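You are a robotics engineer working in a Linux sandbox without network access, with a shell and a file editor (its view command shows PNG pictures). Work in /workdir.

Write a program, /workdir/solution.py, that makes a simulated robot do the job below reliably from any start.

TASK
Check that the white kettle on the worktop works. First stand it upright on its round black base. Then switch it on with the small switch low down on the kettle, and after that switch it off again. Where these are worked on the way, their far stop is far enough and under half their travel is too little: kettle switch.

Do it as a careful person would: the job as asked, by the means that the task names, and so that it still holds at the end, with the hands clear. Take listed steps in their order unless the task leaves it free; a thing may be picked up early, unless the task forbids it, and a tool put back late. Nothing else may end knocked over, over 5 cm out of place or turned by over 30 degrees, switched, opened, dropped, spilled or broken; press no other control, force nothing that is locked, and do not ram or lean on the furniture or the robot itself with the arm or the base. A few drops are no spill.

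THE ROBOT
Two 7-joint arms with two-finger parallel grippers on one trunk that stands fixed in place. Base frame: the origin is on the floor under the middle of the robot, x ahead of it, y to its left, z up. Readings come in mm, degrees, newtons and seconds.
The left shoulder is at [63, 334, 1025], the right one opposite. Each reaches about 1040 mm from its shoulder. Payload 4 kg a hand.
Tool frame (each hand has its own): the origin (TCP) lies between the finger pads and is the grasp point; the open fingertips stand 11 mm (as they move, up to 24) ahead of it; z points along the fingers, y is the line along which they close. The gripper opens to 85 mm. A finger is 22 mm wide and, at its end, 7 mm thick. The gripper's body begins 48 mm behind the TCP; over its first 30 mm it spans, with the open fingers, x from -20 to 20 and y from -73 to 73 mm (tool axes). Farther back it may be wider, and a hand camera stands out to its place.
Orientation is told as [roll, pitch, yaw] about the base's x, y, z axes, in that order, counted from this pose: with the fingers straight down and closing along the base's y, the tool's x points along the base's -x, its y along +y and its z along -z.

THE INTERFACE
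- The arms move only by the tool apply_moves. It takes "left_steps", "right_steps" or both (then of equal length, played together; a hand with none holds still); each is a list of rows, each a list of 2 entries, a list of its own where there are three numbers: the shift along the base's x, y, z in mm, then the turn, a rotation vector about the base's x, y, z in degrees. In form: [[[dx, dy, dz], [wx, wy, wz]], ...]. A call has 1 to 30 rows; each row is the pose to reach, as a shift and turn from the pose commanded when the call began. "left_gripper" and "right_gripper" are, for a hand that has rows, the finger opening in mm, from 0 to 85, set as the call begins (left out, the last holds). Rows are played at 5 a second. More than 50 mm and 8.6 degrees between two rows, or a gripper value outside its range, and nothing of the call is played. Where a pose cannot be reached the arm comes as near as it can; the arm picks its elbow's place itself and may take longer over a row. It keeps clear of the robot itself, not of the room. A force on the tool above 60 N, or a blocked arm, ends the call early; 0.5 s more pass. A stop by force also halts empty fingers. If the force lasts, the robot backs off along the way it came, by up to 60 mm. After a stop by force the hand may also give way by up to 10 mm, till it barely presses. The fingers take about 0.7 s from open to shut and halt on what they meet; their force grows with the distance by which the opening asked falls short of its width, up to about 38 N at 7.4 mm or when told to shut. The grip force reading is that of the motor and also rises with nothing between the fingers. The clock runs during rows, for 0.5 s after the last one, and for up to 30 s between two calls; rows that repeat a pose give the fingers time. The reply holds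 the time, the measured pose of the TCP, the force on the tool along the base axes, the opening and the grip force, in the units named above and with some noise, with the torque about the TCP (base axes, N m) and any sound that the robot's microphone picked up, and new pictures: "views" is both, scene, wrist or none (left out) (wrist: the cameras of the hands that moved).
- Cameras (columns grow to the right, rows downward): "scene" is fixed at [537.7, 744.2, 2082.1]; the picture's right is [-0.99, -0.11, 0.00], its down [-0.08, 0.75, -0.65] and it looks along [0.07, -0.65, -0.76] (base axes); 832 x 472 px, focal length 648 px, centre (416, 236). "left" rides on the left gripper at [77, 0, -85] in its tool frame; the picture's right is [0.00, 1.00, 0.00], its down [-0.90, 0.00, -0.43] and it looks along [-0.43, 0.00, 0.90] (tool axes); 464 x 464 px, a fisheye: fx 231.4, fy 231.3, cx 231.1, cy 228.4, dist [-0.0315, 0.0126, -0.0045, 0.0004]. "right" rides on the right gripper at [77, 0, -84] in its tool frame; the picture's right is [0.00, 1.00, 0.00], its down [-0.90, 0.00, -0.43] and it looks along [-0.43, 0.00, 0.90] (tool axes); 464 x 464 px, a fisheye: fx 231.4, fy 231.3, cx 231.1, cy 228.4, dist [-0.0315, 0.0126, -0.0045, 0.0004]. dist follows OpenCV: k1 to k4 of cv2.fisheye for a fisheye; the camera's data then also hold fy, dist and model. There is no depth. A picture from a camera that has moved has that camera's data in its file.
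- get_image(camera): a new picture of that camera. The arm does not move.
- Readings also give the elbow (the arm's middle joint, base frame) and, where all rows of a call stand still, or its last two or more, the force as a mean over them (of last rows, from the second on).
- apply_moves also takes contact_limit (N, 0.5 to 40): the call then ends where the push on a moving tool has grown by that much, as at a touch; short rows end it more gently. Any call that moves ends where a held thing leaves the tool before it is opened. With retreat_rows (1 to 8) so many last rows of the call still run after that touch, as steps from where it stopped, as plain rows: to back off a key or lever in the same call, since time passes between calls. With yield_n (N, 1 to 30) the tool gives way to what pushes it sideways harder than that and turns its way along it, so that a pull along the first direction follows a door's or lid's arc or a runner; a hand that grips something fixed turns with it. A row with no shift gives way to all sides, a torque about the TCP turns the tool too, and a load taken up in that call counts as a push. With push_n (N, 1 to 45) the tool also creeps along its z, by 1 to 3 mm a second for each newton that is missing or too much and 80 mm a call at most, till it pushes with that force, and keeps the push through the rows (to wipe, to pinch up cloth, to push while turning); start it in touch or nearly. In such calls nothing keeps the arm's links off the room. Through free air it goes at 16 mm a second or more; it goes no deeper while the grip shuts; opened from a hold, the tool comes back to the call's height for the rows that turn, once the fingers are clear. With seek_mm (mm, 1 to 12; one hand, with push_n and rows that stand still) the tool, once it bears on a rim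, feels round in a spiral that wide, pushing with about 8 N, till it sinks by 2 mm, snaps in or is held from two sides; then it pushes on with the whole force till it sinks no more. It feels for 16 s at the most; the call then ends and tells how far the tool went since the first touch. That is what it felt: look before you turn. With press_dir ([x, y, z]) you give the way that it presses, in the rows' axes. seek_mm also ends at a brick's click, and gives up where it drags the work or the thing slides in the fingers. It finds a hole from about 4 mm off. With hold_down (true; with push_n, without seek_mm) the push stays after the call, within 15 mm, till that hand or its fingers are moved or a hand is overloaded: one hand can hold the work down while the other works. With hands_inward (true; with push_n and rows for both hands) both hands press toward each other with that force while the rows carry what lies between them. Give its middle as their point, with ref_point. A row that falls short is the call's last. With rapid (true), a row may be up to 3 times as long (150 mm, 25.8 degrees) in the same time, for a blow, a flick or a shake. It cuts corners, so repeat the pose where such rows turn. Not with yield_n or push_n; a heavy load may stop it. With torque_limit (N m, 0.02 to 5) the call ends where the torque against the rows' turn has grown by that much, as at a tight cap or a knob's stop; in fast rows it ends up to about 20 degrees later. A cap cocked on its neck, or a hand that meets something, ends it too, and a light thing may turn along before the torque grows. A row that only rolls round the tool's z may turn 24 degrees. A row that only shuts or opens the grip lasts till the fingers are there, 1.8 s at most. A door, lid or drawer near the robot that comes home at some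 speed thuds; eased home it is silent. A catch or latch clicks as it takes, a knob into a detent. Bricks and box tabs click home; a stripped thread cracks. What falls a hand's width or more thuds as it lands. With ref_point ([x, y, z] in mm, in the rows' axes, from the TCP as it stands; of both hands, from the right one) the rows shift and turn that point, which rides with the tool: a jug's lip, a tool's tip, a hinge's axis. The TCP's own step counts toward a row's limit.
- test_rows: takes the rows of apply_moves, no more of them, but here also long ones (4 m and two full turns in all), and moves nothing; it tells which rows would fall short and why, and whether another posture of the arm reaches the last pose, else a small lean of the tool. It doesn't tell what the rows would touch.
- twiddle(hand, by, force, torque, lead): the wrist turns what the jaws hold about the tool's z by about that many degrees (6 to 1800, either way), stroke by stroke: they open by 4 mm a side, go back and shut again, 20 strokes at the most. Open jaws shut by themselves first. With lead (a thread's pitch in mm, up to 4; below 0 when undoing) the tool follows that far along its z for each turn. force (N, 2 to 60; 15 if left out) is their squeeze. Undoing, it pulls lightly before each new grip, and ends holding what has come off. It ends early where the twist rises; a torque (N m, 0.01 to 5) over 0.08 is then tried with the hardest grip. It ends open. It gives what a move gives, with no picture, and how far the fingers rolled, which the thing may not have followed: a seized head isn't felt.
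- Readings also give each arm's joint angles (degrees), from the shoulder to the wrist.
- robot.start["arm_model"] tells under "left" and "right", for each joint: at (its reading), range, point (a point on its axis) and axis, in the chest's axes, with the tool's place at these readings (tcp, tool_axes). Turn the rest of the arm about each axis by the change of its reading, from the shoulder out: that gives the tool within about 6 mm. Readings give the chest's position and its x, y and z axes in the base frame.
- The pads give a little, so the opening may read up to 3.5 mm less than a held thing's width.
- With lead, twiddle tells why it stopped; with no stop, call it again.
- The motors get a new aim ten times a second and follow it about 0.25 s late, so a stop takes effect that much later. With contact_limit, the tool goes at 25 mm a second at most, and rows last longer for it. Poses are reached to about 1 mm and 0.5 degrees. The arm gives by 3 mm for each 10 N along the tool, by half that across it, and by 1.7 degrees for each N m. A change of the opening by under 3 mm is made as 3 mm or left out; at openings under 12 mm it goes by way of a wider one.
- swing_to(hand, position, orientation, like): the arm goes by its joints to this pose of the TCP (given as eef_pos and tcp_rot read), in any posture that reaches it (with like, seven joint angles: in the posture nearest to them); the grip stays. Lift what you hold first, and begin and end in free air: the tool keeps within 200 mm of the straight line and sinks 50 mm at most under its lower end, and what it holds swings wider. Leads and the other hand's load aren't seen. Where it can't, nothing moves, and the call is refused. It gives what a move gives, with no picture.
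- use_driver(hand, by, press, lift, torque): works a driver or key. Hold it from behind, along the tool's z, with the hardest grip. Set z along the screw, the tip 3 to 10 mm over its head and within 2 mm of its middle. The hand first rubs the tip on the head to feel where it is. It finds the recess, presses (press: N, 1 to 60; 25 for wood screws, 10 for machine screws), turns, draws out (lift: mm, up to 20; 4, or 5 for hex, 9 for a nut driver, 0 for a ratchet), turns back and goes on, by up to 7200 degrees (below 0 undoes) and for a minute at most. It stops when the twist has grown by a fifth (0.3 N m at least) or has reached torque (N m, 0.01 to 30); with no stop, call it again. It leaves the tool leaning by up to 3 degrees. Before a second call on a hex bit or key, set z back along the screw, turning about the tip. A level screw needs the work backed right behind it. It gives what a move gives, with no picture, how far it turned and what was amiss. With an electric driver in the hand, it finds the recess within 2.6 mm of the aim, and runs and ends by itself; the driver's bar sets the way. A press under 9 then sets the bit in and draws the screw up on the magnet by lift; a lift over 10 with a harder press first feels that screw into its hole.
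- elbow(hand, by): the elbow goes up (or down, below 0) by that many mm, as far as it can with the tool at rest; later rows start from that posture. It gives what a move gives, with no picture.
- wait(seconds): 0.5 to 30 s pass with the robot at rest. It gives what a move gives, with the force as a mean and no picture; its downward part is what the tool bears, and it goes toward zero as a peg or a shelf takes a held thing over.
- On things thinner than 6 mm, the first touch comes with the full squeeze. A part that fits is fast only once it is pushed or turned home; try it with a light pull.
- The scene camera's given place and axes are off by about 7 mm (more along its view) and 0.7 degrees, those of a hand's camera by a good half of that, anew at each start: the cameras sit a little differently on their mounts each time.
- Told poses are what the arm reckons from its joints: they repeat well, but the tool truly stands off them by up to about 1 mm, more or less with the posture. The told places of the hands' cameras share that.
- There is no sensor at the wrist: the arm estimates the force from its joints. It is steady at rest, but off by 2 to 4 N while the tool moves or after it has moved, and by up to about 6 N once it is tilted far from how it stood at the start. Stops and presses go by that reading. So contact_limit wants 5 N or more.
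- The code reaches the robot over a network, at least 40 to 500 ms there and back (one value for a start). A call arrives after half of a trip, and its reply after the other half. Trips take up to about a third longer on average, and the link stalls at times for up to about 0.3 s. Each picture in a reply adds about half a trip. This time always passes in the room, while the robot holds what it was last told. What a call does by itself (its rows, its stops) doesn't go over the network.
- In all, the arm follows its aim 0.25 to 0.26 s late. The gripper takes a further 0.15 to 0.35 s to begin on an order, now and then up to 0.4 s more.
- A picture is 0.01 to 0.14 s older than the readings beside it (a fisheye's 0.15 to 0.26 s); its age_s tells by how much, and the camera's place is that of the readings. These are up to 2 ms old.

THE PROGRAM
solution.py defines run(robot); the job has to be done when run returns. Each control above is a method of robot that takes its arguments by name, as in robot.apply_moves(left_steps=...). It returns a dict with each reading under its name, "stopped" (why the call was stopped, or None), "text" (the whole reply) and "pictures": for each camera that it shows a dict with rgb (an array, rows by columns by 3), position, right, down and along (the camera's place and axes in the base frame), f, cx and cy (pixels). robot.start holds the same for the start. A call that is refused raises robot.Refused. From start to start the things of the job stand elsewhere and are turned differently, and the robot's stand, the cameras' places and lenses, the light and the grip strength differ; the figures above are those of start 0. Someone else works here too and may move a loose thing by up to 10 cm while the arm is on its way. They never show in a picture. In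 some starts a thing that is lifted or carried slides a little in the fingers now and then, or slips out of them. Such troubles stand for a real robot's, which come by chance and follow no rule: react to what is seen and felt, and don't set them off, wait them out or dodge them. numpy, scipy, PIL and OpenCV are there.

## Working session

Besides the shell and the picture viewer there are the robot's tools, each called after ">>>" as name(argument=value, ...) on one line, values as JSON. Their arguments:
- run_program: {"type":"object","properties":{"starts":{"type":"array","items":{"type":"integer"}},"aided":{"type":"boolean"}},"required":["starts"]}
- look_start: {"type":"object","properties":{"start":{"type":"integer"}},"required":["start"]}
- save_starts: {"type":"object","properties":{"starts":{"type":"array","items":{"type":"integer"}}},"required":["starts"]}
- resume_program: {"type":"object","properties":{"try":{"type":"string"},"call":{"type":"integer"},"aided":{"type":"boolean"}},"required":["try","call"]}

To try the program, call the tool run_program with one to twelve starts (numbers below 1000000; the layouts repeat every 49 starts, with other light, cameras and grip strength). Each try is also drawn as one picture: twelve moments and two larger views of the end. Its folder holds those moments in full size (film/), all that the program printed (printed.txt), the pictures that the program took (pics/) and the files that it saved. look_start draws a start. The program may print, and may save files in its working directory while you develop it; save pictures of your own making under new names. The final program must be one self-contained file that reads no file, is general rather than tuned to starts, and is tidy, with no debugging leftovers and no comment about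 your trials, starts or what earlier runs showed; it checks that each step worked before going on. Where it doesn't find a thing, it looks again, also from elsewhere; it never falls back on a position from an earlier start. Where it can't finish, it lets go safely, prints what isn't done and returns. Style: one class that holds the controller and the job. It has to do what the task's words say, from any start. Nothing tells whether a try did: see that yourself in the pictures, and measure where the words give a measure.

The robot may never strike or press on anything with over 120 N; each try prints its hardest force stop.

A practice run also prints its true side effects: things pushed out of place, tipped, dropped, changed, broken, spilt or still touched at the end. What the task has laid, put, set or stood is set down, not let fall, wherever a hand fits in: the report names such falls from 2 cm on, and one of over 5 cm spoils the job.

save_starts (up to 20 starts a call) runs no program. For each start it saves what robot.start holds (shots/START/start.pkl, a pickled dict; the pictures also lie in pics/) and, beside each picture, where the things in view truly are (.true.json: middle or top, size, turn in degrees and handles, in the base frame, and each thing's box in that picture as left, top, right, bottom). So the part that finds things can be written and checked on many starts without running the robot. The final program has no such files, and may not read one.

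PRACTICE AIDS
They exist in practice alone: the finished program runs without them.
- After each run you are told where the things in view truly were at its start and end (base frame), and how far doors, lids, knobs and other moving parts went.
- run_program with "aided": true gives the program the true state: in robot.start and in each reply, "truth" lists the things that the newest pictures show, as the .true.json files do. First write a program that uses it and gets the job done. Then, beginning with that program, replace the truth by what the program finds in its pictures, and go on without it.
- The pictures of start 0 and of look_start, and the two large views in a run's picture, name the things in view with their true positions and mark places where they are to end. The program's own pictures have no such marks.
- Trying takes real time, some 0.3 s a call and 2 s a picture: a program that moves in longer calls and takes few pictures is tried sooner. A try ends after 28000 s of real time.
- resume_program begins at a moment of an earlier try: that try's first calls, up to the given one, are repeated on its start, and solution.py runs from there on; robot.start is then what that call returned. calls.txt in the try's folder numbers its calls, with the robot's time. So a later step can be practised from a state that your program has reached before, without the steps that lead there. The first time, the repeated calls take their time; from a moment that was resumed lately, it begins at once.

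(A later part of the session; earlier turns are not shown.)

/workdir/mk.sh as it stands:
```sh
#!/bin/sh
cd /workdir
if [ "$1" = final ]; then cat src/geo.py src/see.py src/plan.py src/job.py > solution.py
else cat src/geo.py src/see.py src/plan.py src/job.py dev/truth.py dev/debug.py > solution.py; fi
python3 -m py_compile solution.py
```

```bash
cd /workdir && cat src/plan.py; ls runs/039_start32414; cat runs/039_start32414/printed.txt; ls runs/039_start32414/film
```

```text
# ---------------------------------------------------------------- planning
# A motion's room is the least that it keeps from any limit, scaled so that AMPLE is comfortable and 0 is none.

OPEN = 50.
HIGH = WORKTOP + 380.
CARRY_GRASP = shift(87.5, 0, 157.5) @ aim(180, 0)  # The knuckles hold the handle, and the pads shut under its top bar.
OFF_BASE = 185.
SLIPS = np.array([(0, -7), (0, 7), (-8, 0), (0, -15), (-8, -10), (0, 15), (-16, 0), (0, -24), (-16, -18)])
OPEN_HAND = hand_balls(OPEN)
KETTLE_FOOT = ring(77, 0)
LATTICE_STEP, YAWS = 25., np.arange(0, 360, 10)
AMPLE = 12.


@functools.lru_cache()
def turning_grasps():
    """Pinches on the handle's top bar from all sides that the kettle leaves free, the firmest first."""
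    choices = itertools.product((88, 96, 104), range(0, 131, 10), range(-90, 91, 10), (0, 180), (0, 12))
    r, dip, lean, roll, short = np.array(list(choices)).T
    grasps = shift(r, 0, 179) @ turn('x', lean) @ aim(180, dip) @ turn('z', roll) @ shift(z=-short)
    room = np.min([clearance({'kettle': shift()}, grasps @ shift(z=-back), OPEN_HAND) for back in (0, 15, 30, 45)], 0)
    shut = hand_balls(2 * HANDLE_RADIUS)
    room = np.minimum(room, (jug_distance(place(grasps, shut[:, :3])) - shut[:, 3]).min(-1) + 2)
    order = np.argsort(abs(lean) / 15 + short - np.minimum(room, 10))
    return grasps[order[room[order] > 3]]


def switch_grasp(angle, dip):
    """A pinch on the sides of the paddle when it stands at that angle."""
    return switch_frame(angle) @ shift(44, 0, 0) @ aim(180, dip) @ shift(z=-10)


def way_up(hand, T):
    """Poses from T up to a safe height. A level hand rises straight, any other tips with the arm about the shoulder."""
    if abs(T[2, 2]) < 0.25:
        return route([T, shift(z=max(HIGH - T[2, 3], 1)) @ T], 30)
    arm = T[:3, 3] - SHOULDER[hand]
    rise = np.arcsin(np.clip(np.array([arm[2], HIGH - SHOULDER[hand][2]]) / np.linalg.norm(arm), -1, 1))
    angle = max(np.degrees(rise[1] - rise[0]), 1)
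    steps = np.linspace(0, angle, int(np.radians(angle) * np.linalg.norm(arm) / 30) + 2)[:, None]
    return shift(*SHOULDER[hand]) @ spin(steps * unit(np.cross(arm, UP))) @ shift(*-SHOULDER[hand]) @ T


def way_out(hand, grasp, back=45.):
    """Poses from a grasp back along the fingers and then up."""
    clear = grasp @ shift(z=-back)
    return np.concatenate([route([grasp, clear], 15), way_up(hand, clear)[1:]])


def price(room):
    return 1 + (AMPLE / np.maximum(room, 0.05)) ** 2


def posture_room(hand, joints, things):
    """The room that postures leave to the joints and to the arm's links."""
    _, elbow, wrist, _ = arm_pose(hand, joints)
    links = distance(without(things, 'base'), link_points(hand, elbow, wrist)[..., 2:, :]).min(-1)
    return np.minimum(joint_room(joints), links - LINK_RADIUS - 10)


def load_room(hand, joints):
    """The room that postures leave to the motors while the hand holds the kettle.

    Neither the shoulder nor one wrist joint alone can hold it far out, so they have to be askew to the load.
    """
    return 250 * (1 - abs(joint_torques(hand, *arm_pose(hand, joints)) / JOINT_STRENGTH).max(-1))


def hand_room(poses, things):
    """The room that the open hand has among everything but the kettle."""
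    near = {name: things[name] for name in ('worktop', 'base')}
    return np.minimum(0.6 * clearance(without(things, 'kettle', *near), poses, OPEN_HAND),
                      4 * clearance(near, poses, OPEN_HAND) - 8)


def kettle_room(poses, things):
    """The room that the kettle has among the things. It may leave a tight place in which it stands."""
    room = np.inf
    for name, pose in without(things, 'kettle', 'worktop').items():
        gap, now = (clearance({name: pose}, T, KETTLE_BALLS) for T in (poses, things['kettle']))
        room = np.minimum(room, (gap + max(4 - now, 0)) * (2 if name in ('base', 'wall') else 0.6))
    return room


def way_room(way, things):
    """The room that the hand has on a way out of a grasp."""
    off_kettle = clearance({'kettle': things['kettle']}, way[2:], OPEN_HAND).min()
    return min(hand_room(way, things).min(), 6 * off_kettle - 6)


def track_room(hand, tracks, things):
    """The room that an arm has along runs of postures. There is none where its wrist has to whirl round."""
    smooth = abs(np.diff(tracks[..., 4:], axis=-2)).max((-1, -2)) < 40
    return np.where(smooth, posture_room(hand, tracks, things).min(-1), -50)


def postures_along(hand, path, things, need):
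    """The best postures for the empty hand's path, and their room.

    The elbow is taken to keep its swivel. Where that comes near the needed room, the way that it drifts is worked out.
    """
    tracks = solve_arm(hand, path[None], POSTURES[:, :1, None], POSTURES[:, 1:])[0]
    room = track_room(hand, tracks, things)
    if room.max() > need - 3:
        tracks = track_arm(hand, tracks[:, 0], path)
        room = track_room(hand, tracks, things)
    inward = np.maximum(POSTURES[:, 0] * np.sign(SHOULDER[hand][1]), 0)
    liking = -0.06 * abs(POSTURES[:, 0]) - 0.1 * inward - 0.01 * abs(tracks[:, 0, 4:]).sum(1)
    best = np.argmax(np.minimum(room, 25) + liking + 100 * (room > need))
    return tracks[best], room[best]


def rough_room(hand, paths):
    """For each of many paths, how much room the joints have along it at best."""
    return joint_room(solve_arm(hand, paths[None], POSTURES[:, :1, None, None], POSTURES[:, 1:, None])[0]).min(2).max(0)


def plan_switch(things, roughly=False):
    """The hand, and its dip, with the most room to work the switch, and that room."""
    best, most = None, 0.
    for hand in HANDS:
        for dip in (46, 40, 53):
            stroke = things['kettle'] @ switch_grasp(np.linspace(0, SWITCH_TRAVEL + 4, 4), dip)
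            way = way_out(hand, stroke[0])
            room = min(way_room(way, things), hand_room(stroke, things).min(), 2 * AMPLE - abs(dip - 46))
            if room > most:
                path = np.concatenate([way[::-1], stroke[1:]])
                postures, free = postures_along(hand, path, things, np.inf if roughly else 0)
                if free > most:
                    best, most = {'do': 'switch', 'hand': hand, 'dip': dip, 'postures': postures}, min(room, free)
    return best, most


def plan_stroke(things, angle, need):
    """A pinch with which one hand can turn the kettle about its own axis by that angle."""
    poses = things['kettle'] @ turn('z', np.linspace(0, angle, int(abs(angle) / 6) + 2))
    for grasps in np.array_split(turning_grasps(), 12):
        strokes = poses @ grasps[:, None]
        rooms = {hand: rough_room(hand, strokes[:, [0, len(poses) // 2, -1]]) for hand in HANDS}
        for i, hand in ((i, hand) for i in range(len(grasps)) for hand in HANDS if rooms[hand][i] > need):
            way_in, way_off = way_out(hand, strokes[i, 0]), way_out(hand, strokes[i, -1])
            if min(hand_room(strokes[i], things).min(), way_room(way_in, things),
                   way_room(way_off, {**things, 'kettle': poses[-1]})) > need:
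                path = np.concatenate([way_in[::-1], strokes[i, 1:], way_off[1:]])
                postures, room = postures_along(hand, path, without(things, 'kettle'), need)
                if room > need:
                    return {'do': 'turn', 'hand': hand, 'grasp': grasps[i], 'postures': postures, 'angle': angle}
    return None


def plan_turn(things, angle):
    """A turn of the kettle where it stands, by that angle or by a part of it."""
    parts = [angle] + [angle * share for share in (0.6, 0.35) if abs(angle) > 40]
    return next(filter(None, (plan_stroke(things, part, need) for need in (AMPLE, 7, 3) for part in parts)), None)


def plan_carry(hand, things, poses, postures, onto_base):
    """The carrying of the kettle over poses and through postures, with the hand's ways to it and from it."""
    swivels, flips = swivel_of(hand, postures), np.sign(postures[:, 5])
    way_in, way_off = (solve_arm(hand, way_out(hand, poses[end] @ CARRY_GRASP), swivels[end], flips[end])[0]
                       for end in (0, -1))
    return {'do': 'carry', 'hand': hand, 'grasp': CARRY_GRASP,
            'postures': np.concatenate([way_in[::-1], postures, way_off]), 'swivels': swivels,
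            'route': lifted_from(poses, things['base']), 'onto base': onto_base}


def seat_of(base, yaw):
    """The kettle's pose on the base."""
    return standing(*base[:2, 3], yaw, SEAT)


def lifted_from(poses, base):
    """The kettle's poses when it is carried: low over the worktop, but near the base high enough to clear the cord."""
    away = np.linalg.norm((poses - base)[..., :2, 3], axis=-1)
    return standing(poses[..., 0, 3], poses[..., 1, 3], yaw_of(poses), np.interp(away, (135, 205), (66, 24)))


def lattice(things):
    """A grid for the kettle that holds its own spot, as the first, and the base's, as the second.

    Gives the cells, the kettle's poses in them, yaw by yaw, and whether it may be stood there.
    No spot lies nearer than these two to the worktop's edge.
    """
    start, goal, inward = things['kettle'][:2, 3], things['base'][:2, 3], things['wall'][:2, 0]
    span, along = np.linalg.norm(goal - start), unit(goal - start + 1e-3)
    count = int(span / LATTICE_STEP) + 1
    cells = [(0, 0), (count, 0)]
    cells = np.array(cells + [(i, j) for i in range(-2, count + 3) for j in range(-6, 7) if (i, j) not in cells])
    ahead = np.interp(cells[:, 0], (-2, 0, count, count + 2), (-2 * LATTICE_STEP, 0, span, span + 2 * LATTICE_STEP))
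    spots = start + np.outer(ahead, along) + np.outer(cells[:, 1] * LATTICE_STEP, (-along[1], along[0]))
    depth = (spots - start) @ inward
    stops = (cells % 2 == 0).all(1) & (abs(cells[:, 1]) <= 2) & (depth > 30)
    stops &= np.linalg.norm(spots - goal, axis=1) > OFF_BASE
    poses = standing(spots[:, :1], spots[:, 1:], yaw_of(things['kettle']) + YAWS)
    poses[0], poses[1], stops[:2] = things['kettle'] @ turn('z', YAWS), shift(z=SEAT) @ poses[1], True
    keep = depth > min(0, depth[1]) - 1
    return cells[keep], poses[keep], stops[keep]


def holds(hand, things, cells, poses, stops):
    """The ways in which a hand can hold the kettle over the lattice.

    Gives for each the spot, the yaw and the posture, the price of taking the kettle up or leaving it so,
    and the pairs of them that are one step apart, with that step's price.
    Over the base the arm may sag, as the base then bears the kettle.
    """
    lifted = lifted_from(poses, things['base'])
    bend = solve_arm(hand, lifted @ CARRY_GRASP, 0, 1)[0][..., 3]
    spot, yaw = np.nonzero((bend > JOINT_RANGE[0, 3]) & (bend < JOINT_RANGE[1, 3]))
    room = np.minimum(hand_room(lifted[spot, yaw] @ CARRY_GRASP, things),
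                      kettle_room(lifted[spot, yaw], without(things, 'base')))
    joints = solve_arm(hand, lifted[spot, yaw, None] @ CARRY_GRASP, POSTURES[:, :1], POSTURES[:, 1])[0]
    pose, swivel = np.nonzero((joint_room(joints) > 0) & (room[:, None] > 0))
    spot, yaw, joints = spot[pose], yaw[pose], joints[pose, swivel]
    load = load_room(hand, joints)
    over_base = np.linalg.norm(poses[spot, 0, :2, 3] - things['base'][:2, 3], axis=1) < 55
    room = np.min([room[pose], posture_room(hand, joints, without(things, 'kettle')),
                   np.maximum(load, over_base * (2 + load / 8))], 0)
    spot, yaw, swivel, joints, room = (values[room > 0.5] for values in (spot, yaw, swivel, joints, room))

    ends = np.flatnonzero(stops[spot])
    grasps = shift(z=[[0], [0], [225]]) @ poses[spot[ends], yaw[ends]] @ CARRY_GRASP @ shift(z=[[0], [-45], [-45]])
    empty = solve_arm(hand, grasps, POSTURES[swivel[ends], :1], POSTURES[swivel[ends], 1])[0]
    free = np.minimum(hand_room(grasps, things), posture_room(hand, empty, without(things, 'kettle'))).min(0)
    taking = np.full(len(spot), np.inf)
    taking[ends] = 4 + 2 * (price(free) + price(room[ends]))

    places = np.column_stack([cells[spot] + 10, yaw, POSTURES[swivel] * (0.1, 2) + 10])
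    a, b = cKDTree(places, boxsize=(999, 999, len(YAWS), 999, 999)).query_pairs(1.8, output_type='ndarray').T
    steps = (0.3 + (np.linalg.norm(joints[a] - joints[b], axis=1) / 15) ** 2) * (price(room[a]) + price(room[b])) / 2
    return spot, yaw, joints, taking, (a, b, steps)


def plan_next(things, seated):
    """The first step on the cheapest way to the kettle standing on its base with the switch in reach, or None.

    The way leads through a graph whose nodes are the kettle standing, being turned, and being held by either hand.
    """
    cells, poses, stops = lattice(things)
    seat = 0 if seated else 1
    if seated:
        cells, poses, stops = cells[:1], poses[:1], stops[:1]
    stands = np.arange(len(poses) * len(YAWS)).reshape(len(poses), -1)
    turns, done = stands + stands.size, 2 * stands.size
    room = kettle_room(poses, things)
    room[seat] = kettle_room(poses[seat], without(things, 'base'))
    switches = [plan_switch({**things, 'kettle': pose}, roughly=True)[1] for pose in poses[seat]]
    edges = [(stands[seat], done, 4 * price(np.array(switches))), (stands[stops], turns[stops], 7),
             (turns[stops], np.roll(turns[stops], 1, 1), 0.2 * (price(room) + np.roll(price(room), 1, 1))[stops])]
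    held = []
    for hand in () if seated else HANDS:
        spot, yaw, joints, taking, (a, b, steps) = holds(hand, things, cells, poses, stops)
        nodes = done + 1 + len(held) + np.arange(len(spot))
        edges += [(nodes[a], nodes[b], steps), (stands[spot, yaw], nodes, taking + price(room[spot, yaw]))]
        held += zip([hand] * len(spot), spot, yaw, joints)
    a, b, cost = np.concatenate([np.reshape(np.broadcast_arrays(*edge), (3, -1)) for edge in edges], 1)
    for _ in range(12):
        usable = cost < 2000
        graph = csr_matrix((cost[usable], (a[usable].astype(int), b[usable].astype(int))), (done + 1 + len(held),) * 2)
        onward = dijkstra(graph, False, done, return_predecessors=True)[1]
        way = [0, onward[0]]
        while way[-1] >= stands.size and way[-1] != done:
            way.append(onward[way[-1]])
        if way[1] < 0:
            break
        if way[1] > done:
            hands, spot, yaw, joints = map(np.array, zip(*(held[node - done - 1] for node in way[1:-1])))
            return plan_carry(str(hands[0]), things, poses[spot, yaw], joints, spot[-1] == seat)
        if way[1] == done:
            plan, doubted = plan_switch(things)[0], way
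        else:
            plan, doubted = plan_turn(things, wrap(np.diff(YAWS[np.array(way[1:-1]) - stands.size])).sum()), way[1:3]
        if plan:
            return plan
        cost[np.isin(a, doubted) & np.isin(b, doubted)] = np.inf
    return None


def room_of(things):
    """The fixed surroundings. The toaster stands square to the wall, some way in front of it."""
    facing = turn('z', yaw_of(things['toaster']) if 'toaster' in things else 0.)
    behind = {'toaster': 215, 'base': 95, 'kettle': 140}
    depths = [things[name][:3, 3] @ facing[:3, 0] + behind[name] for name in behind if name in things]
    return {'wall': facing @ shift(max(depths, default=900.)), 'worktop': standing(0, 0), 'mast': shift(20)}


def arm_balls(hand, tool, elbow, gap):
    """Spheres that cover a whole arm."""
    links = link_points(hand, elbow, place(tool, np.array([(0, 0, -WRIST_TO_TCP)]))[..., 0, :], 8)
    balls = hand_balls(gap)
    centres = np.concatenate([place(tool, balls[:, :3]), links], -2)
    radii = np.append(balls[:, 3], [LINK_RADIUS] * links.shape[-2])
    return np.concatenate([centres, np.broadcast_to(radii[:, None], centres.shape[:-1] + (1,))], -1)


def arm_room(balls, things, other_arm):
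    """How far arms, given as spheres, keep from the things and from the other arm."""
    other_arm = other_arm[other_arm[:, 3] > 20]
    apart = np.linalg.norm(balls[..., None, :3] - other_arm[:, :3], axis=-1) - other_arm[:, 3] - 15
    return (np.minimum(distance(things, balls[..., :3]), apart.min(-1)) - balls[..., 3]).min(-1)


def swing_legs(hand, joints):
    """Cuts a straight way in joint angles into legs along which the tool keeps near a straight line."""
    points = arm_pose(hand, joints)[0][:, :3, 3]

    def straight(first, last):
        leg = points[first:last + 1]
        return (tube_distance(leg, [leg[0], leg[-1] + 0.01], 0).max() < 140
                and leg[:, 2].min() > min(leg[0, 2], leg[-1, 2]) - 30)

    ends = [0]
    while ends[-1] < len(joints) - 1:
        ends.append(next(last for last in range(len(joints) - 1, ends[-1], -1) if straight(ends[-1], last)))
    return list(joints[ends[1:]])


def plan_swings(hand, start, goal, things, other_arm, chance, direct=True):
    """Postures through which an arm gets from one posture to another through free air, or None."""
    def room(joints):
        return arm_room(arm_balls(hand, *arm_pose(hand, joints)[:2], 85), things, other_arm)

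    def free(a, b):
        joints = np.linspace(a, b, int(abs(b - a).max() / 6) + 2)
        return joints if room(joints).min() > need else None

    need = min(35, room(np.array([start, goal])).min() - 3)
    way = free(start, goal) if direct else None
    if way is not None:
        return swing_legs(hand, way)
    options = []
    for _ in range(300):
        via = start + chance.uniform(0, 1, 7) * (goal - start) + chance.normal(0, 1, 7) * (15, 12, 15, 15, 15, 40, 15)
        high = arm_pose(hand, via)[0][2, 3] > HIGH - 60
        if high and joint_room(via) > 8 and -25 < via[1] < 80 and abs(via).max() < 170 and room(via) > need:
            ways = free(start, via), free(via, goal)
            if all(way is not None for way in ways):
                options.append(swing_legs(hand, ways[0]) + swing_legs(hand, ways[1]))
        if len(options) > 3:
            break
    return min(options, key=len, default=None)


def lookouts(hand, target, things, other_arm):
    """Postures from which a hand sees the target and is out of the other arm's way, the best first."""
    side = np.sign(SHOULDER[hand][1])
    spots = block((470, 390, 310, 230), (290, 170, 420, 550), (HIGH, HIGH + 90)) * (1, side, 1)
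    bearings = np.degrees(np.arctan2(target[1] - spots[:, 1], target[0] - spots[:, 0]))
    poses = shift(*spots.T) @ aim(bearings, np.array([40, 55])[:, None])
    joints, elbows, _ = solve_arm(hand, poses, np.zeros((2, 1, 1, 1)), np.array([1, -1])[:, None, None])
    rooms = arm_room(arm_balls(hand, poses, elbows[0], 85), things, other_arm)
    merit = np.minimum(rooms, 80) + np.minimum(joint_room(joints), 25) - 0.04 * np.linalg.norm(spots - target, axis=1)
    merit -= 12 * (abs(spots[:, 1]) < 200) + 0.05 * abs(joints[..., 4])
    merit -= 100 * (joint_room(joints) < 6) + 100 * (joints[..., 1] < -25)
    return joints.reshape(-1, 7)[np.argsort(-merit.ravel())[:4]]
calls.txt
film
film.png
pics
printed.txt
solution.py
Setback: a thing has moved while the kettle was on its way
Setback: the kettle did not get where it was sent
Setback: the kettle did not get where it was sent
Setback: the kettle did not get where it was sent
Setback: the kettle has slid in the fingers
Setback: the kettle has slid in the fingers
Setback: a thing has moved while the kettle was on its way
Setback: a thing has moved while the kettle was on its way
Not done: stand the kettle on its base, switch it on, switch it off
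00_0s.png
01_34s.png
02_100s.png
03_147s.png
04_192s.png
05_290s.png
06_334s.png
07_398s.png
08_443s.png
09_480s.png
10_545s.png
11_562s.png
```

```bash
cd /workdir && cat dev/debug.py dev/truth.py dev/lg.py dev/ed.py
```

```text
import pickle,time,traceback
np.set_printoptions(suppress=True,linewidth=200)
class Dbg(KettleCheck):
    def __init__(s,robot):
        s.T={}; s.shots=[]; s.logf=open('log.txt','w'); super().__init__(robot); s.note(robot.start)
    def log(s,*a): print(f"{s.state['time']:6.1f}",*a,file=s.logf,flush=True)
    def note(s,o):
        for x in o.get('truth') or []:
            n=x['name']
            if n=='kettle base' and 'top' not in x: n='base body'
            s.T[n]=x
    def call(s,control,**a):
        try: o=super().call(control,**a)
        except s.robot.Refused as e: s.log('REFUSED',control,str(e)[:200],a.get('hand'),np.round(a.get('like',[])),'from',[np.round(s.state[h+'_joint angles']) for h in HANDS]); raise
        s.note(o)
        if control!='get_image':
            h=a.get('hand') or ('left' if 'left_steps' in a else 'right')
            ex=[l for l in o['text'].split('\n') if not l.startswith(('left_','right_','time','chest','taken','hardest','stops so')) and 'joints allow a turn' not in l]
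            s.log(' ',control[:5],h[0],len(a.get(h+'_steps',[])),np.round(o[h+'_eef_pos']).astype(int),'F',o[h+'_wrist_force'],'g',o[h+'_finger_gap'],'q',np.round(o[h+'_joint angles']).astype(int),'s%.0f'%swivel_of(h,np.array(o[h+'_joint angles'])),'t%.0f'%load_room(h,np.array(o[h+'_joint angles'])) if s.holder else '',('like',np.round(a['like']).astype(int)) if 'like' in a and abs(np.array(a['like'])-o[h+'_joint angles']).max()>6 else '',' | '.join(e[:100].replace('the force on the tool changed by as much as was asked; the commanded pose now lies','touch') for e in ex))
        return o
    def take_views(s,pictures):
        super().take_views(pictures)
        s.shots.append(dict(pictures=pictures,state={k:v for k,v in s.state.items() if k not in('pictures','truth')},things=dict(s.things),cal=s.calibration,truth=dict(s.T),switch=s.switch,holder=s.holder,in_hand=s.in_hand,room=s.room))
    def track(s,slack):
        t=time.process_time(); q=super().track(slack); W=truth_world(s.T)
        out=[]
        for n in ('kettle','base'):
            if n in s.things:
                P=s.things[n]; e=''
                if n in W: e=' err'+str(np.r_[(P-W[n])[:3,3],wrap(yaw_of(P)-yaw_of(W[n])) if n=='kettle' else 0].round(1))
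                out.append(f"{n[0]} q{q.get(n,0):.2f} {P[:3,3].round(1)} y{yaw_of(P):.0f} t{tilt_of(P):.1f}{e}")
        s.log(f'LOOK{len(s.shots)-1}',' ; '.join(out),f"tt{s.T.get('kettle',{}).get('tilt')} {time.process_time()-t:.1f}s"); return q
    def spot_obstacles(s,slack,afresh):
        old=dict(s.things); super().spot_obstacles(slack,afresh); W=truth_world(s.T)
        for n in ('toaster','mug'):
            if n in s.things and s.things[n] is not old.get(n): s.log('   spot',n,s.things[n][:2,3],yaw_of(s.things[n]).round(),'true',(W[n][:2,3].round(),yaw_of(W[n]).round()) if n in W else '')
    def approach(s,plan):
        s.log('PLAN',plan['hand'],'turn %.0f lean %.0f'%(plan['angle'],np.degrees(np.arcsin(abs(plan['grasp'][2,1])))) if plan['do']=='turn' else 'carry to %.0f n%d %s'%(yaw_of(plan['route'][-1]),len(plan['route']),plan['onto base']) if plan['do']=='carry' else 'switch dip %d'%plan['dip'],np.round(plan['postures'][0]),plan.get('swivels',np.array([])).round().astype(int).tolist())
        r=super().approach(plan)
        if not r: s.log('MOVED')
        return r
    def read_switch(s,hand):
        super().read_switch(hand); s.log('SWITCH glow %.2f'%lamp_glow(s.views[CAMERAS.index(hand)],s.things['kettle']),[round(float(switch_match(s.views,s.things,a)),2) for a in (0,7,14)],'true',s.T.get('kettle switch',{}).get('now'))
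    def let_go(s):
        e=traceback.format_exc().strip().split('\n')[-1]
        if e!='NoneType: None': s.log('SETBACK',e)
        super().let_go()
def run(robot):
    d=Dbg(robot)
    try: d.run()
    finally:
        for sh in d.shots:
            sh['pictures']={c:{**p,'rgb':cv2.imencode('.jpg',np.ascontiguousarray(p['rgb']),[cv2.IMWRITE_JPEG_QUALITY,97])[1]} for c,p in sh['pictures'].items()}
        pickle.dump(d.shots,open('shots.pkl','wb'))
def truth_world(T):
    W={}
    if 'kettle' in T:
        k=T['kettle']; a=np.radians(k['yaw'])
        W['kettle']=standing(k['centre'][0]-31*np.cos(a),k['centre'][1]-31*np.sin(a),k['yaw'],k['centre'][2]-1008)
    if 'kettle base' in T: W['base']=standing(*T['kettle base']['top'][:2])
    elif 'base body' in T: W['base']=standing(*T['base body']['centre'][:2])
    if 'mug' in T:
        k=T['mug']; a=np.radians(k['yaw'])
        W['mug']=standing(k['centre'][0]-19*np.cos(a),k['centre'][1]-19*np.sin(a),k['yaw'])
    if 'toaster' in T: W['toaster']=standing(*T['toaster']['centre'][:2],T['toaster']['yaw']+90)
    elif 'toaster browning dial' in T:
        d=T['toaster browning dial']; yaw=np.degrees(np.arctan2(d['axis'][1],d['axis'][0]))
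        W['toaster']=standing(*d['centre'][:2],yaw)@shift(141,30,0)
    elif 'toaster lever' in T:
        d=T['toaster lever']; h=np.array(d['handles'][0]);c=np.array(d['centre']); yaw=np.degrees(np.arctan2(*(c-h)[1::-1]))
        W['toaster']=standing(*c[:2],yaw)@shift(31,0,0)
    return W
import sys,re
run=sys.argv[1]; t0,t1=(float(a) for a in (sys.argv[2:4] or (0,9999)))
brief=len(sys.argv)<3 or len(sys.argv)>4
for l in open(f'/workdir/runs/{run}/log.txt'):
    try: t=float(l.split()[0])
    except: continue
    if not t0<=t<=t1: continue
    if brief and not re.search('PLAN|SETBACK|MOVED|leant|REFUSED|blocked|thud',l): continue
    l=re.sub(r'\s+',' ',l).replace('[ ','[').replace(' ]',']').replace(',','')
    l=re.sub(r'(\d)\.\d?(?=[ \]])',r'\1',l); l=re.sub(r' y-?0 t',' t',l); l=re.sub(r"\('like' array\((.*?)\)\)",r'like\1',l)
    l=re.sub(r'stopped in row (\d+) \(\w+ hand\): (the force on the tool changed.*)?',r'STOP\1 ',l).replace('apply ','')
    print(l[:170])
def sub(fn,pairs):
    s=open(fn).read()
    for a,b in pairs:
        assert s.count(a)==1,(fn,a,s.count(a)); s=s.replace(a,b)
    open(fn,'w').write(s)
def cut(fn,a,b,new):
    s=open(fn).read(); i=s.index(a); k=s.index(b,i); open(fn,'w').write(s[:i]+new+s[k:])
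J,P,S,G=('/workdir/src/%s.py'%n for n in ('job','plan','see','geo'))
```

View /workdir/runs/039_start32414/film.png

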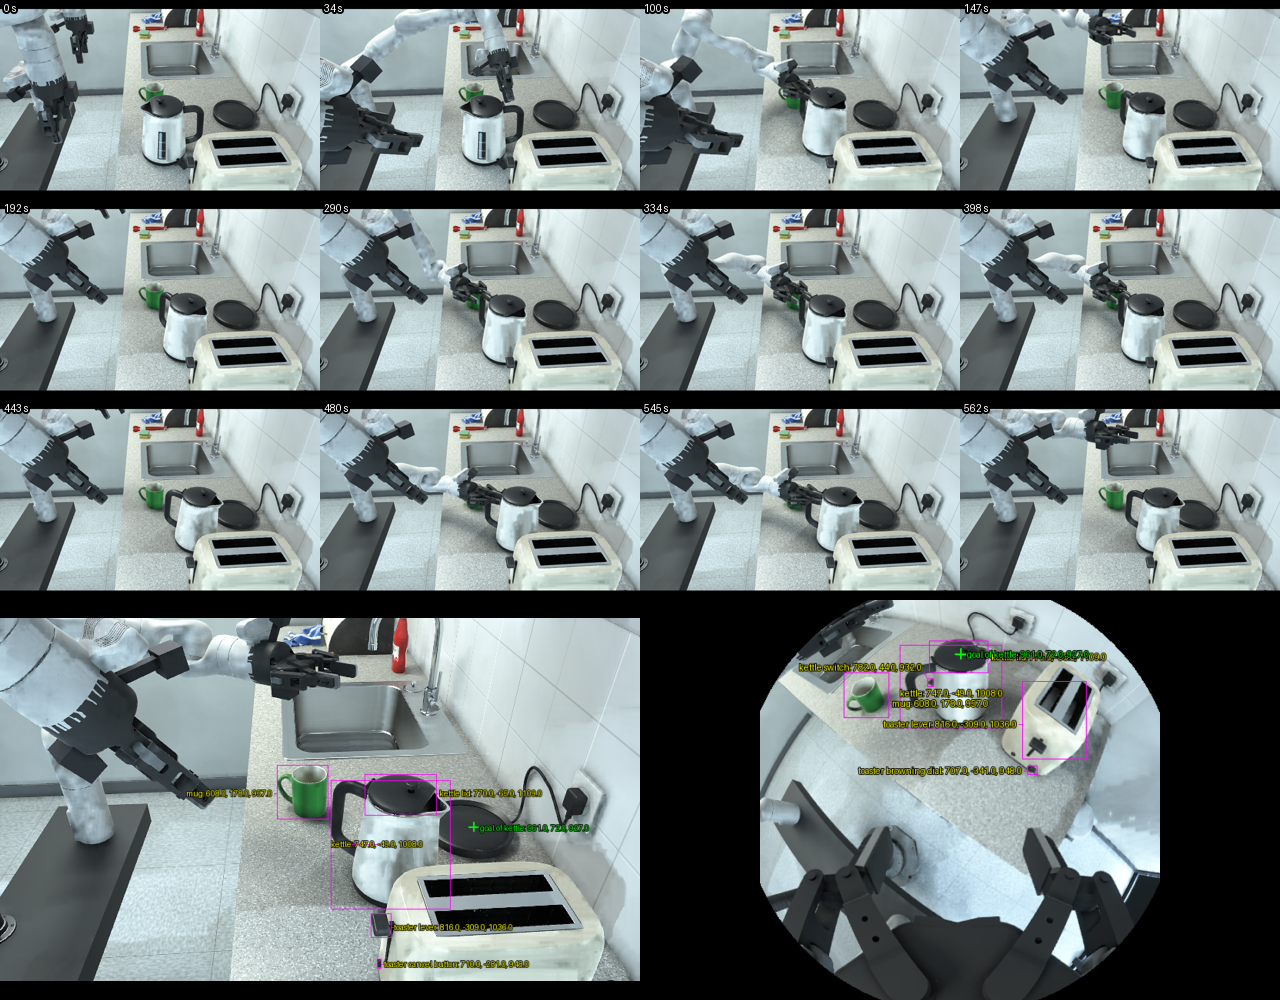

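```bash
cd /workdir && cat src/see.py; ./mk.sh
```

```text
# ---------------------------------------------------------------- what the things look like

DARK, LIGHT, PLAIN, UNKNOWN = range(4)
CAMERAS = ('scene', 'left', 'right')
MOUNT_SPREAD = np.array([[5, 5, 10, .45, .45, .45, .15]] + [[3, 3, 5, .3, .3, .3, .15]] * 2)
VIEW_SPREAD = np.array([.7, .7, .7, .08, .08, .08])
GRID_STEP = 5.
WORK_AREA = ((50., 1300.), (-950., 1150.))
FAIR_FIT, GOOD_FIT = 0.5, 0.68
LOOSE = {'kettle': (6., 3.), 'base': (2., 0.7)}


def ring(radius, z, x=0., count=48):
    angle = np.radians(np.arange(count) * 360 / count)
    return np.stack([x + radius * np.cos(angle), radius * np.sin(angle), np.full(count, z)], -1)


def block(xs, ys, zs):
    return np.array([(x, y, z) for x in xs for y in ys for z in zs], float)


def kettle_pieces(switch):
    """Convex pieces (tone, corner points) of the kettle, with its switch at that angle."""
    lid = np.concatenate([ring(59, 195), ring(58, 200), ring(30, 205.6)])
    lid[:, 0] = np.maximum(lid[:, 0], -41.8)
    hinge = switch_frame(switch)
    gauge = np.concatenate([block([75], (-13, 13), [35]), block([65], (-13, 13), [150])])
    pieces = [(DARK, np.concatenate([ring(77.6, 1), ring(77.6, 16)])),
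              (LIGHT, np.concatenate([ring(78.8, 16), ring(61, 195)])),
              (UNKNOWN, np.array([(-80, 0, 197), (-38, 48, 197), (-38, -48, 197), (-55, 0, 185)], float)),
              (DARK, lid),
              (DARK, np.concatenate([ring(11.5, z, -12.8, 16) for z in (218.4, 224.4)])),
              (UNKNOWN, block((55, 66), (-20, 20), (194, 201))),
              (UNKNOWN, place(turn('z', -110), gauge)),
              (DARK, place(hinge, block((25, 54), (-12.6, 12.6), (-2.3, 1)))),
              (UNKNOWN, place(hinge, block((4, 20), (-5, 5), (-3, 3))))]
    sin, cos = np.sin(np.radians(np.linspace(0, 90, 5))), np.cos(np.radians(np.linspace(0, 90, 5)))
    spine_x = np.concatenate([[66], 96.2 + 25.7 * sin, 93.5 + 33 * cos, [78]])
    spine_z = np.concatenate([[178.7], 153 + 25.7 * cos, 73.4 - 33 * sin, [40.4]])
    heading = [90, 90, 112.5, 135, 157.5, 178, 180, 202.5, 225, 247.5, 270, 270]
    hoops = place(shift(spine_x, 0, spine_z) @ turn('y', heading), ring(1, 0, count=20) * [11, 11.4, 1])
    return pieces + [(DARK, np.concatenate(pair)) for pair in zip(hoops, hoops[1:])]


def pieces_of(name, switch):
    if name == 'kettle':
        return kettle_pieces(switch)
    if name == 'base':
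        return [(DARK, np.concatenate([ring(90.1, 1), ring(90.1, 21.6)]))]
    if name == 'mug':
        return [(UNKNOWN, np.concatenate([ring(46, 0, count=12), ring(46, 98, count=12)]))]
    return [(PLAIN, block((-135, 135), (-85, 85), (0, 190)))]


def marks(points, weight, kind):
    """Marks (x, y, z, weight, kind). The kind is a tint, or the bearing from an edge's dark side to its light side."""
    kinds = np.broadcast_to(kind, len(points))
    return [(*point, weight / len(points), kind) for point, kind in zip(points, kinds)]


def rim_marks(radius, z, weight):
    return marks(ring(radius, z, count=24), weight, np.arange(24) * 15.)


def bar_marks(xs, y, half_width, z, weight, bearing=0.):
    """Both long edges of a dark bar."""
    sides = [(side, block(np.linspace(*xs, 5), [y + side * half_width], [z])) for side in (1, -1)]
    return [mark for side, points in sides
            for mark in marks(place(turn('z', bearing), points), weight / 2, bearing + 90. * side)]


def template(name):
    """The yaws to try, the marks that do not turn with the thing and those that do."""
    if name == 'kettle':
        return (np.arange(0, 360, 7.5), rim_marks(59, 198, .5) + marks(ring(48, 198, count=8), .15, 'dark')
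                + marks(ring(76, 198, count=8), -.15, 'dark'),
                bar_marks((76, 116), 0, 11, 178, .3) + bar_marks((102, 122), 0, 13, 22, .1, SWITCH_BEARING))
    if name == 'base':
        return [0], (rim_marks(92, 11, .5) + marks(ring(72, 16, count=16), .5, 'dark')
                     + marks(ring(112, 11, count=16), -.4, 'dark')), []
    if name == 'mug':
        walls = [mark for z in (10, 35, 60) for mark in marks(ring(30, z, count=8), .33, 'green')]
        return (np.arange(0, 360, 15), walls + marks(ring(58, 35, count=12), -.5, 'green'),
                marks(block((58, 64, 70), [0], [60]), .2, 'green')
                + marks(block((58, 70), (-18, 18), [60]), -.4, 'green'))
    slots = [mark for y in (-28, 28) for mark in bar_marks((-65, 65), y, 16, 190, .3)]
    ends = [mark for side in (1, -1)
            for mark in marks(block([84 * side], (-35, -21, 21, 35), [190]), .1, 90. - 90 * side)]
    return np.arange(-90, 90, 5), [], (slots + ends + marks(block((-60, 0, 60), (-28, 28), [190]), .2, 'dark')
                                      + marks(block((-60, 0, 60), (-70, 70), [190]), -.2, 'dark'))


# ---------------------------------------------------------------- pictures

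def pixels(view, p):
    """Where points of the camera's frame appear in the picture."""
    lens = view['lens']
    if lens.get('model') != 'fisheye':
        return p[..., :2] / np.maximum(p[..., 2:], 1) * lens['f'] + (lens['cx'], lens['cy'])
    off = np.linalg.norm(p[..., :2], axis=-1, keepdims=True) + 1e-9
    angle = np.minimum(np.arctan2(off, p[..., 2:]), 1.6)
    angle = angle * np.polyval(list(lens['dist'])[::-1] + [1], angle ** 2)
    return p[..., :2] / off * angle * (lens['f'], lens['fy']) + (lens['cx'], lens['cy'])


def sample(image, spots, outside=0, smooth=True):
    flat = spots.reshape(len(spots), -1, 2).astype(np.float32)
    values = cv2.remap(image, flat, None, cv2.INTER_LINEAR if smooth else cv2.INTER_NEAREST,
                       borderMode=cv2.BORDER_CONSTANT, borderValue=outside)
    return values.reshape(spots.shape[:-1])


def nudged(T, change):
    return T @ shift(*change[:3]) @ spin(change[3:6])


def make_view(camera, picture, mount, robot_balls):
    """A picture with its camera's pose, its tints and a mask of where the robot hides nothing."""
    told = np.eye(4)
    told[:3] = np.array([picture[key] for key in ('right', 'down', 'along', 'position')]).T
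    told[:3, :3] = Rotation.from_matrix(told[:3, :3]).as_matrix()
    rgb = picture['rgb'].astype(np.float32)
    view = {'camera': camera, 'lens': picture, 'told': told, 'pose': nudged(told, mount),
            'gray': cv2.GaussianBlur(rgb.mean(2), (0, 0), 0.6)}
    free = np.ones(rgb.shape[:2], np.uint8)
    if picture.get('model') == 'fisheye':
        free = cv2.circle(0 * free, (int(picture['cx']), int(picture['cy'])), int(1.04 * picture['f']), 1, -1)
        free[int(picture['cy'] + 0.54 * picture['fy']):] = 0
    for centre, radius in zip(local(view['pose'], robot_balls[:, :3]), robot_balls[:, 3] + 3):
        away = np.linalg.norm(centre)
        if centre[2] > 0 and away > radius + 15:
            across = unit(np.cross(centre, (0.1, 1, 0)))
            rim = ring(radius * away / np.sqrt(away ** 2 - radius ** 2), 0, count=12)
            rim = centre + rim[:, :1] * across + rim[:, 1:2] * np.cross(unit(centre), across)
            cv2.fillPoly(free, [np.clip(pixels(view, rim), -3000, 3000).round().astype(np.int32)], 0)
    view['free'] = free = cv2.morphologyEx(free, cv2.MORPH_OPEN, np.ones((13, 13)))
    view['level'] = level = np.percentile(view['gray'][free > 0], 60) if free.any() else 255.
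    soft = cv2.GaussianBlur(rgb, (0, 0), 1.)
    green = (soft[..., 1] - np.maximum(soft[..., 0], soft[..., 2])) / (soft[..., 1] + 20)
    view['green'] = np.clip((green - 0.08) / 0.1, 0, 1)
    view['dark'] = np.clip((0.7 - view['gray'] / level) / 0.3, 0, 1) * (1 - view['green'])
    return view


def outline(view, corners):
    """Points along the outline of a convex piece, in order, some pixels apart."""
    p = local(view['pose'], corners)
    axis = unit(p.mean(0))
    if axis[2] < 0.25 or (p @ axis).min() < 15:
        return None
    across = unit(np.cross((0, 1, 0), axis))
    flat = p @ np.stack([across, np.cross(axis, across)], -1) / (p @ axis)[:, None]
    order = cv2.convexHull((flat * 1000).astype(np.float32), returnPoints=False).ravel()
    order = np.append(order, order[0])
    run = np.append(0, np.cumsum(np.linalg.norm(np.diff(pixels(view, p[order]), axis=0), axis=1)))
    spots = np.linspace(0, run[-1], int(np.clip(run[-1] / 1.5, 8, 400)), endpoint=False)
    return np.stack([np.interp(spots, run, corners[order, k]) for k in range(3)], -1)


def paint(view, things, switch=0.):
    """Draws the things' pieces from far to near. Gives the picture of piece numbers and the pieces."""
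    pieces = [(name, tone, place(pose, corners)) for name, pose in things.items()
              for tone, corners in pieces_of(name, switch)]
    pieces.sort(key=lambda piece: -np.linalg.norm(piece[2].mean(0) - view['pose'][:3, 3]))
    numbers = np.zeros(view['gray'].shape, np.uint8)
    drawn = [(None, PLAIN, None)]
    for name, tone, corners in pieces:
        edge = outline(view, corners)
        if edge is not None:
            polygon = np.clip(pixels(view, local(view['pose'], edge)), -3000, 3000)
            cv2.fillPoly(numbers, [(polygon * 8).round().astype(np.int32)], len(drawn), shift=3)
            drawn.append((name, tone, edge))
    return numbers, drawn


def model_edges(view, things, switch):
    """Where dark should meet light: the thing, the point and the way to the light side in the picture."""
    numbers, drawn = paint(view, things, switch)
    tones = np.where(view['free'], np.array([piece[1] for piece in drawn], np.uint8)[numbers], np.uint8(UNKNOWN))
    names, points, normals = [], [np.zeros((0, 3))], [np.zeros((0, 2))]
    for number, (name, tone, edge) in enumerate(drawn):
        if tone not in (DARK, LIGHT):
            continue
        spots = pixels(view, local(view['pose'], edge))
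        along = unit(np.roll(spots, -1, 0) - np.roll(spots, 1, 0))
        outward = along[:, ::-1] * (1, -1)
        probes = spots[:, None] + np.array([-3.5, -1.5, 2, 4])[:, None] * outward[:, None]
        seen = sample(tones, probes, UNKNOWN, False)
        beyond = (seen[:, 2:] == DARK) if tone == LIGHT else (seen[:, 2:] == LIGHT) | (seen[:, 2:] == PLAIN)
        good = (sample(numbers, probes, 0, False)[:, 1] == number) & (seen[:, :2] == tone).all(1) & beyond.all(1)
        good &= (np.arange(len(good)) % 2 == 0) & ((along * np.roll(along, 1, 0)).sum(1) > 0.9)
        names += [name] * good.sum()
        points.append(edge[good])
        normals.append(outward[good] * (1 if tone == DARK else -1))
    return np.array(names, str), np.concatenate(points), np.concatenate(normals)


def find_edges(view, spots, normals, reach):
    """How far along each normal a step from dark to light lies, and how clear it is."""
    steps = np.arange(-reach - 3, reach + 3.1, 0.5)
    sideways = normals[:, None, None, ::-1] * (1, -1) * np.array([-1., 0, 1])[:, None]
    probes = spots[:, None, None] + steps[:, None, None] * normals[:, None, None] + sideways
    profile = sample(view['gray'], probes).mean(2)
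    slope = profile[:, 8:-4] - profile[:, 4:-8]
    inner, outer = profile[:, 1:-11], profile[:, 11:-1]
    clear = np.clip((outer - inner) / (outer + 0.1 * view['level']), 0, 1)
    steps = steps[6:-6]
    peak = np.zeros(slope.shape, bool)
    peak[:, 1:-1] = (slope[:, 1:-1] >= slope[:, :-2]) & (slope[:, 1:-1] > slope[:, 2:])
    peak &= slope > 0.04 * view['level']
    merit = peak * clear * np.sqrt(np.maximum(slope, 0)) * np.exp(-0.5 * (steps / reach) ** 2)
    best, rows = np.clip(merit.argmax(1), 1, len(steps) - 2), np.arange(len(spots))
    before, at, after = (slope[rows, best + k] for k in (-1, 0, 1))
    fine = np.clip(0.25 * (after - before) / np.maximum(2 * at - before - after, 1e-3), -0.25, 0.25)
    return steps[best] + fine, np.clip((clear[rows, best] - 0.15) / 0.2, 0, 1) * peak[rows, best]


def plane_maps(view, free, xs, ys, z):
    """What a view shows on a level plane: its tints, its edges by bearing, and where it sees at all."""
    spots = pixels(view, local(view['pose'], np.stack(np.broadcast_arrays(xs[:, None], ys, WORKTOP + z), -1)))
    seen = sample(free, spots, 0, False).astype(np.float32)
    brightness = np.log(sample(view['gray'], spots) + 0.05 * view['level'])
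    along_x, along_y = np.gradient(cv2.GaussianBlur(brightness, (0, 0), 0.7))
    steep = np.hypot(along_x, along_y) + 1e-6
    return {'seen': seen, 'dark': seen * sample(view['dark'], spots), 'green': seen * sample(view['green'], spots),
            'edge': seen * np.clip((steep - 0.03) / 0.1, 0, 1), 'x': along_x / steep, 'y': along_y / steep}


def search(views, name, known, slack, area=WORK_AREA, count=1):
    """The likeliest poses of a thing on the worktop, each with its score from 0 to 1."""
    yaws, fixed, turning = template(name)
    xs, ys = (np.arange(low, high, GRID_STEP) for low, high in area)
    border = 30

    def response(planes, chosen, yaw, seen=False):
        score = np.zeros((len(xs) - 2 * border, len(ys) - 2 * border), np.float32)
        cos, sin = np.cos(np.radians(yaw)), np.sin(np.radians(yaw))
        for x, y, z, weight, kind in chosen:
            maps = planes[z]
            kind = 'seen' if seen else kind if isinstance(kind, str) else round((kind + yaw) / 15) % 24
            if kind not in maps:
                bearing = np.float32(np.radians(15 * kind))
                facing = maps['x'] * np.cos(bearing) + maps['y'] * np.sin(bearing)
                maps[kind] = maps['edge'] * np.clip(facing * 4 - 3, 0, 1)
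            i, j = border + round((x * cos - y * sin) / GRID_STEP), border + round((x * sin + y * cos) / GRID_STEP)
            score += float(max(weight, 0) if seen else weight) * maps[kind][i:i + score.shape[0], j:j + score.shape[1]]
        return score

    total, coverage = 0., 0.
    for view in views:
        free = view['free'] * (paint(view, known)[0] == 0)
        planes = {z: plane_maps(view, free, xs, ys, z) for z in {mark[2] for mark in fixed + turning}}
        still = response(planes, fixed, 0)
        near = np.ones((2 * round(slack[view['camera']] / GRID_STEP) + 1,) * 2)
        scores = (still + response(planes, turning, yaw) for yaw in yaws)
        total = total + np.array([0.8 * cv2.dilate(score, near) + 0.2 * score for score in scores])
        coverage = coverage + response(planes, fixed + turning, 0, seen=True)
    total = total / (coverage + 1.5)
    found = []
    for _ in range(count):
        k, i, j = np.unravel_index(total.argmax(), total.shape)
        found.append((standing(xs[i + border], ys[j + border], yaws[k]), float(total[k, i, j])))
        total[:, max(i - 10, 0):i + 11, max(j - 10, 0):j + 11] = -1
    return found


OWN_EDGES = np.array([[(-11, 42.5, -18), (-11, 42.6, 7)], [(-8, 42.5, 11), (8, 42.6, 11)],
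                      [(19.5, 23.6, -55.4), (19.5, 32, -46)], [(14, 7.5, -50.5), (14, 11.5, -50.5)]], float)


def own_edges(view):
    """Points on the outline of the open hand in its own camera, and the way to the light side."""
    points, normals = [np.zeros((0, 3))], [np.zeros((0, 2))]
    for side in (1, -1) if 'open hand' in view else ():
        for ends in OWN_EDGES * (1, side, 1):
            points.append(place(view['open hand'], np.linspace(*ends, 6)))
            along = unit(np.gradient(pixels(view, local(view['pose'], points[-1])), axis=0))
            normals.append(along[:, ::-1] * (side, -side))
    return np.concatenate(points), np.concatenate(normals)


def edge_errors(view, things, switch, reach, bloom):
    """How far the edges in a picture lie from the model's, and how that changes with the poses."""
    names, points, normals = model_edges(view, things, switch)
    own_points, own_normals = own_edges(view)
    names = np.append(names, ['hand'] * len(own_points))
    points, normals = np.concatenate([points, own_points]), np.concatenate([normals, own_normals])
    if not len(points):
        return None
    p = local(view['pose'], points)
    spots = pixels(view, p)
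    error, clear = find_edges(view, spots, normals, reach)
    slope = np.stack([((pixels(view, p + 0.1 * step) - spots) * normals).sum(1) * 10 for step in np.eye(3)], -1)
    return {'names': names, 'error': error - bloom, 'clear': clear, 'points': points,
            'spread': np.hypot(0.6, 0.6 * np.linalg.norm(slope, axis=1)),
            'by camera': -np.column_stack([slope, np.radians(np.cross(p, slope))]),
            'by point': slope @ view['pose'][:3, :3].T}


def refine(views, things, calibration, freedom, switch=0., reaches=(12, 8, 5, 3)):
    """Fits the poses of the things named in freedom, and the cameras' mounts, to the edges in the views.

    freedom gives the spread of each thing's height and tilt. Returns the things, the calibration and,
    for each thing, the share of its edges that were found.
    """
    things, first = dict(things), dict(things)
    mounts, trust = calibration['mounts'].copy(), calibration['trust']
    slips = np.zeros((len(views), 6))
    slot = {name: 21 + slips.size + 6 * i for i, name in enumerate(freedom)}
    size = 21 + slips.size + 6 * len(slot)
    prior = np.zeros((size, size))
    prior[:21, :21] = trust
    spreads = [VIEW_SPREAD] * len(views) + [(30, 30, rise, tilt, tilt, 0.1 if name == 'base' else 15)
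                                            for name, (rise, tilt) in freedom.items()]
    prior[21:, 21:] = np.diag(np.concatenate(spreads) ** -2.)
    for reach in reaches:
        rows, found = [np.zeros((0, size))], []
        for i, view in enumerate(views):
            camera = CAMERAS.index(view['camera'])
            view['pose'] = nudged(view['told'], mounts[camera, :6] + slips[i])
            edges = edge_errors(view, things, switch, reach, mounts[camera, 6])
            if edges is None:
                continue
            J = np.zeros((len(edges['error']), size))
            J[:, 7 * camera:7 * camera + 6], J[:, 7 * camera + 6] = edges['by camera'], 1
            on_hand = edges['names'] == 'hand'
            J[~on_hand, 21 + 6 * i:27 + 6 * i] = edges['by camera'][~on_hand]
            for name, at in slot.items():
                mine = edges['names'] == name
                lever, slope = edges['points'][mine] - things[name][:3, 3], edges['by point'][mine]
                J[mine, at:at + 6] = np.column_stack([slope, np.radians(np.cross(lever, slope))])
            rows.append(J)
            found.append(edges)
        if not found:
            return things, calibration, dict.fromkeys(slot, 0.)
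        J = np.concatenate(rows)
        names, error, clear, spread = (np.concatenate([edges[key] for edges in found])
                                       for key in ('names', 'error', 'clear', 'spread'))
        drift = np.concatenate([(mounts - calibration['mounts']).ravel(), slips.ravel()] +
                               [np.concatenate(offset(first[name], things[name])) for name in slot])
        step = np.zeros(size)
        for scale in np.geomspace(reach / 2, max(reach / 6, 0.7), 8):
            weight = 0.5 * clear / spread ** 2 / (1 + ((error - J @ step) / (spread * scale * 1.5)) ** 2) ** 2
            information = prior + J.T @ (weight[:, None] * J)
            step = np.linalg.solve(information, J.T @ (weight * error) - prior @ drift)
        mounts += step[:21].reshape(3, 7)
        slips += step[21:21 + slips.size].reshape(-1, 6)
        for name, at in slot.items():
            moved = spin(step[at + 3:at + 6]) @ things[name]
            moved[:3, 3] = things[name][:3, 3] + step[at:at + 3]
            things[name] = moved
    matched = clear * (abs(error - J @ step) < 1.5 * spread)
    quality = {name: matched[names == name].sum() / ((names == name).sum() + 10) for name in slot}
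    learnt = np.linalg.inv(np.linalg.inv(information)[:21, :21])
    trust = 0.85 * learnt + 0.15 * np.diag(MOUNT_SPREAD.ravel() ** -2.)
    return things, {'mounts': mounts, 'trust': trust}, quality


def fresh_calibration():
    return {'mounts': np.zeros((3, 7)), 'trust': np.diag(MOUNT_SPREAD.ravel() ** -2.)}


def fit(views, things, calibration, freedom, switch):
    """Refines until the poses have come to rest."""
    for _ in range(3):
        before = things
        things, learnt, quality = refine(views, before, calibration, freedom, switch)
        if all(np.linalg.norm(offset(before[name], things[name])) < 4 for name in freedom):
            break
    return things, learnt, quality


def best_fit(views, name, poses, things, calibration):
    """Fits a thing from one pose after the other. Gives the pose that fits best and the quality of that fit."""
    best = (None, 0.)
    for pose in poses:
        fitted, _, quality = fit(views, {**things, name: pose}, calibration, {name: LOOSE[name]}, 0.)
        best = max(best, (fitted[name], quality[name]), key=lambda item: item[1])
        if best[1] > GOOD_FIT:
            break
    return best


def find(views, name, things, calibration, slack):
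    """Looks all over the worktop for the kettle or the base. Gives its pose and the quality of the fit."""
    poses = [pose for pose, _ in search(views, name, without(things, name, 'base'), slack, count=5)]
    pose, quality = best_fit(views, name, poses, things, calibration)
    if name == 'kettle' and 0.2 < quality < GOOD_FIT:
        poses = standing(*pose[:2, 3], yaw_of(pose) + np.arange(0, 360, 20), pose[2, 3] - WORKTOP)
        return best_fit(views, name, poses, things, calibration)
    return pose, quality


def switch_match(views, things, angle):
    """The share of the paddle's edges that show where they would with the switch at that angle."""
    found, sought = 0., 5.
    for view in views:
        edges = edge_errors(view, things, angle, 3, 0.)
        if edges:
            points = local(things['kettle'] @ switch_frame(angle), edges['points'])
            on_paddle = box_distance(points, (40, 0, 0), (15, 13, 3)) < 0.5
            found += (edges['clear'] * np.exp(-0.5 * (edges['error'] / edges['spread']) ** 2))[on_paddle].sum()
            sought += on_paddle.sum()
    return found / sought


def lamp_glow(view, kettle):
    """How much the brightest spot on the paddle outshines all that lies round it."""
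    pattern = np.concatenate([[(0, 0, 0)], ring(7, 0, count=8)])
    spots = block(np.arange(30, 48), np.arange(-6, 7), [2])[:, None] + pattern
    gray = sample(view['gray'], pixels(view, local(view['pose'], place(kettle @ switch_frame(SWITCH_TRAVEL), spots))))
    return (gray[:, 0] - gray[:, 1:].max(1)).max() / view['level']
```

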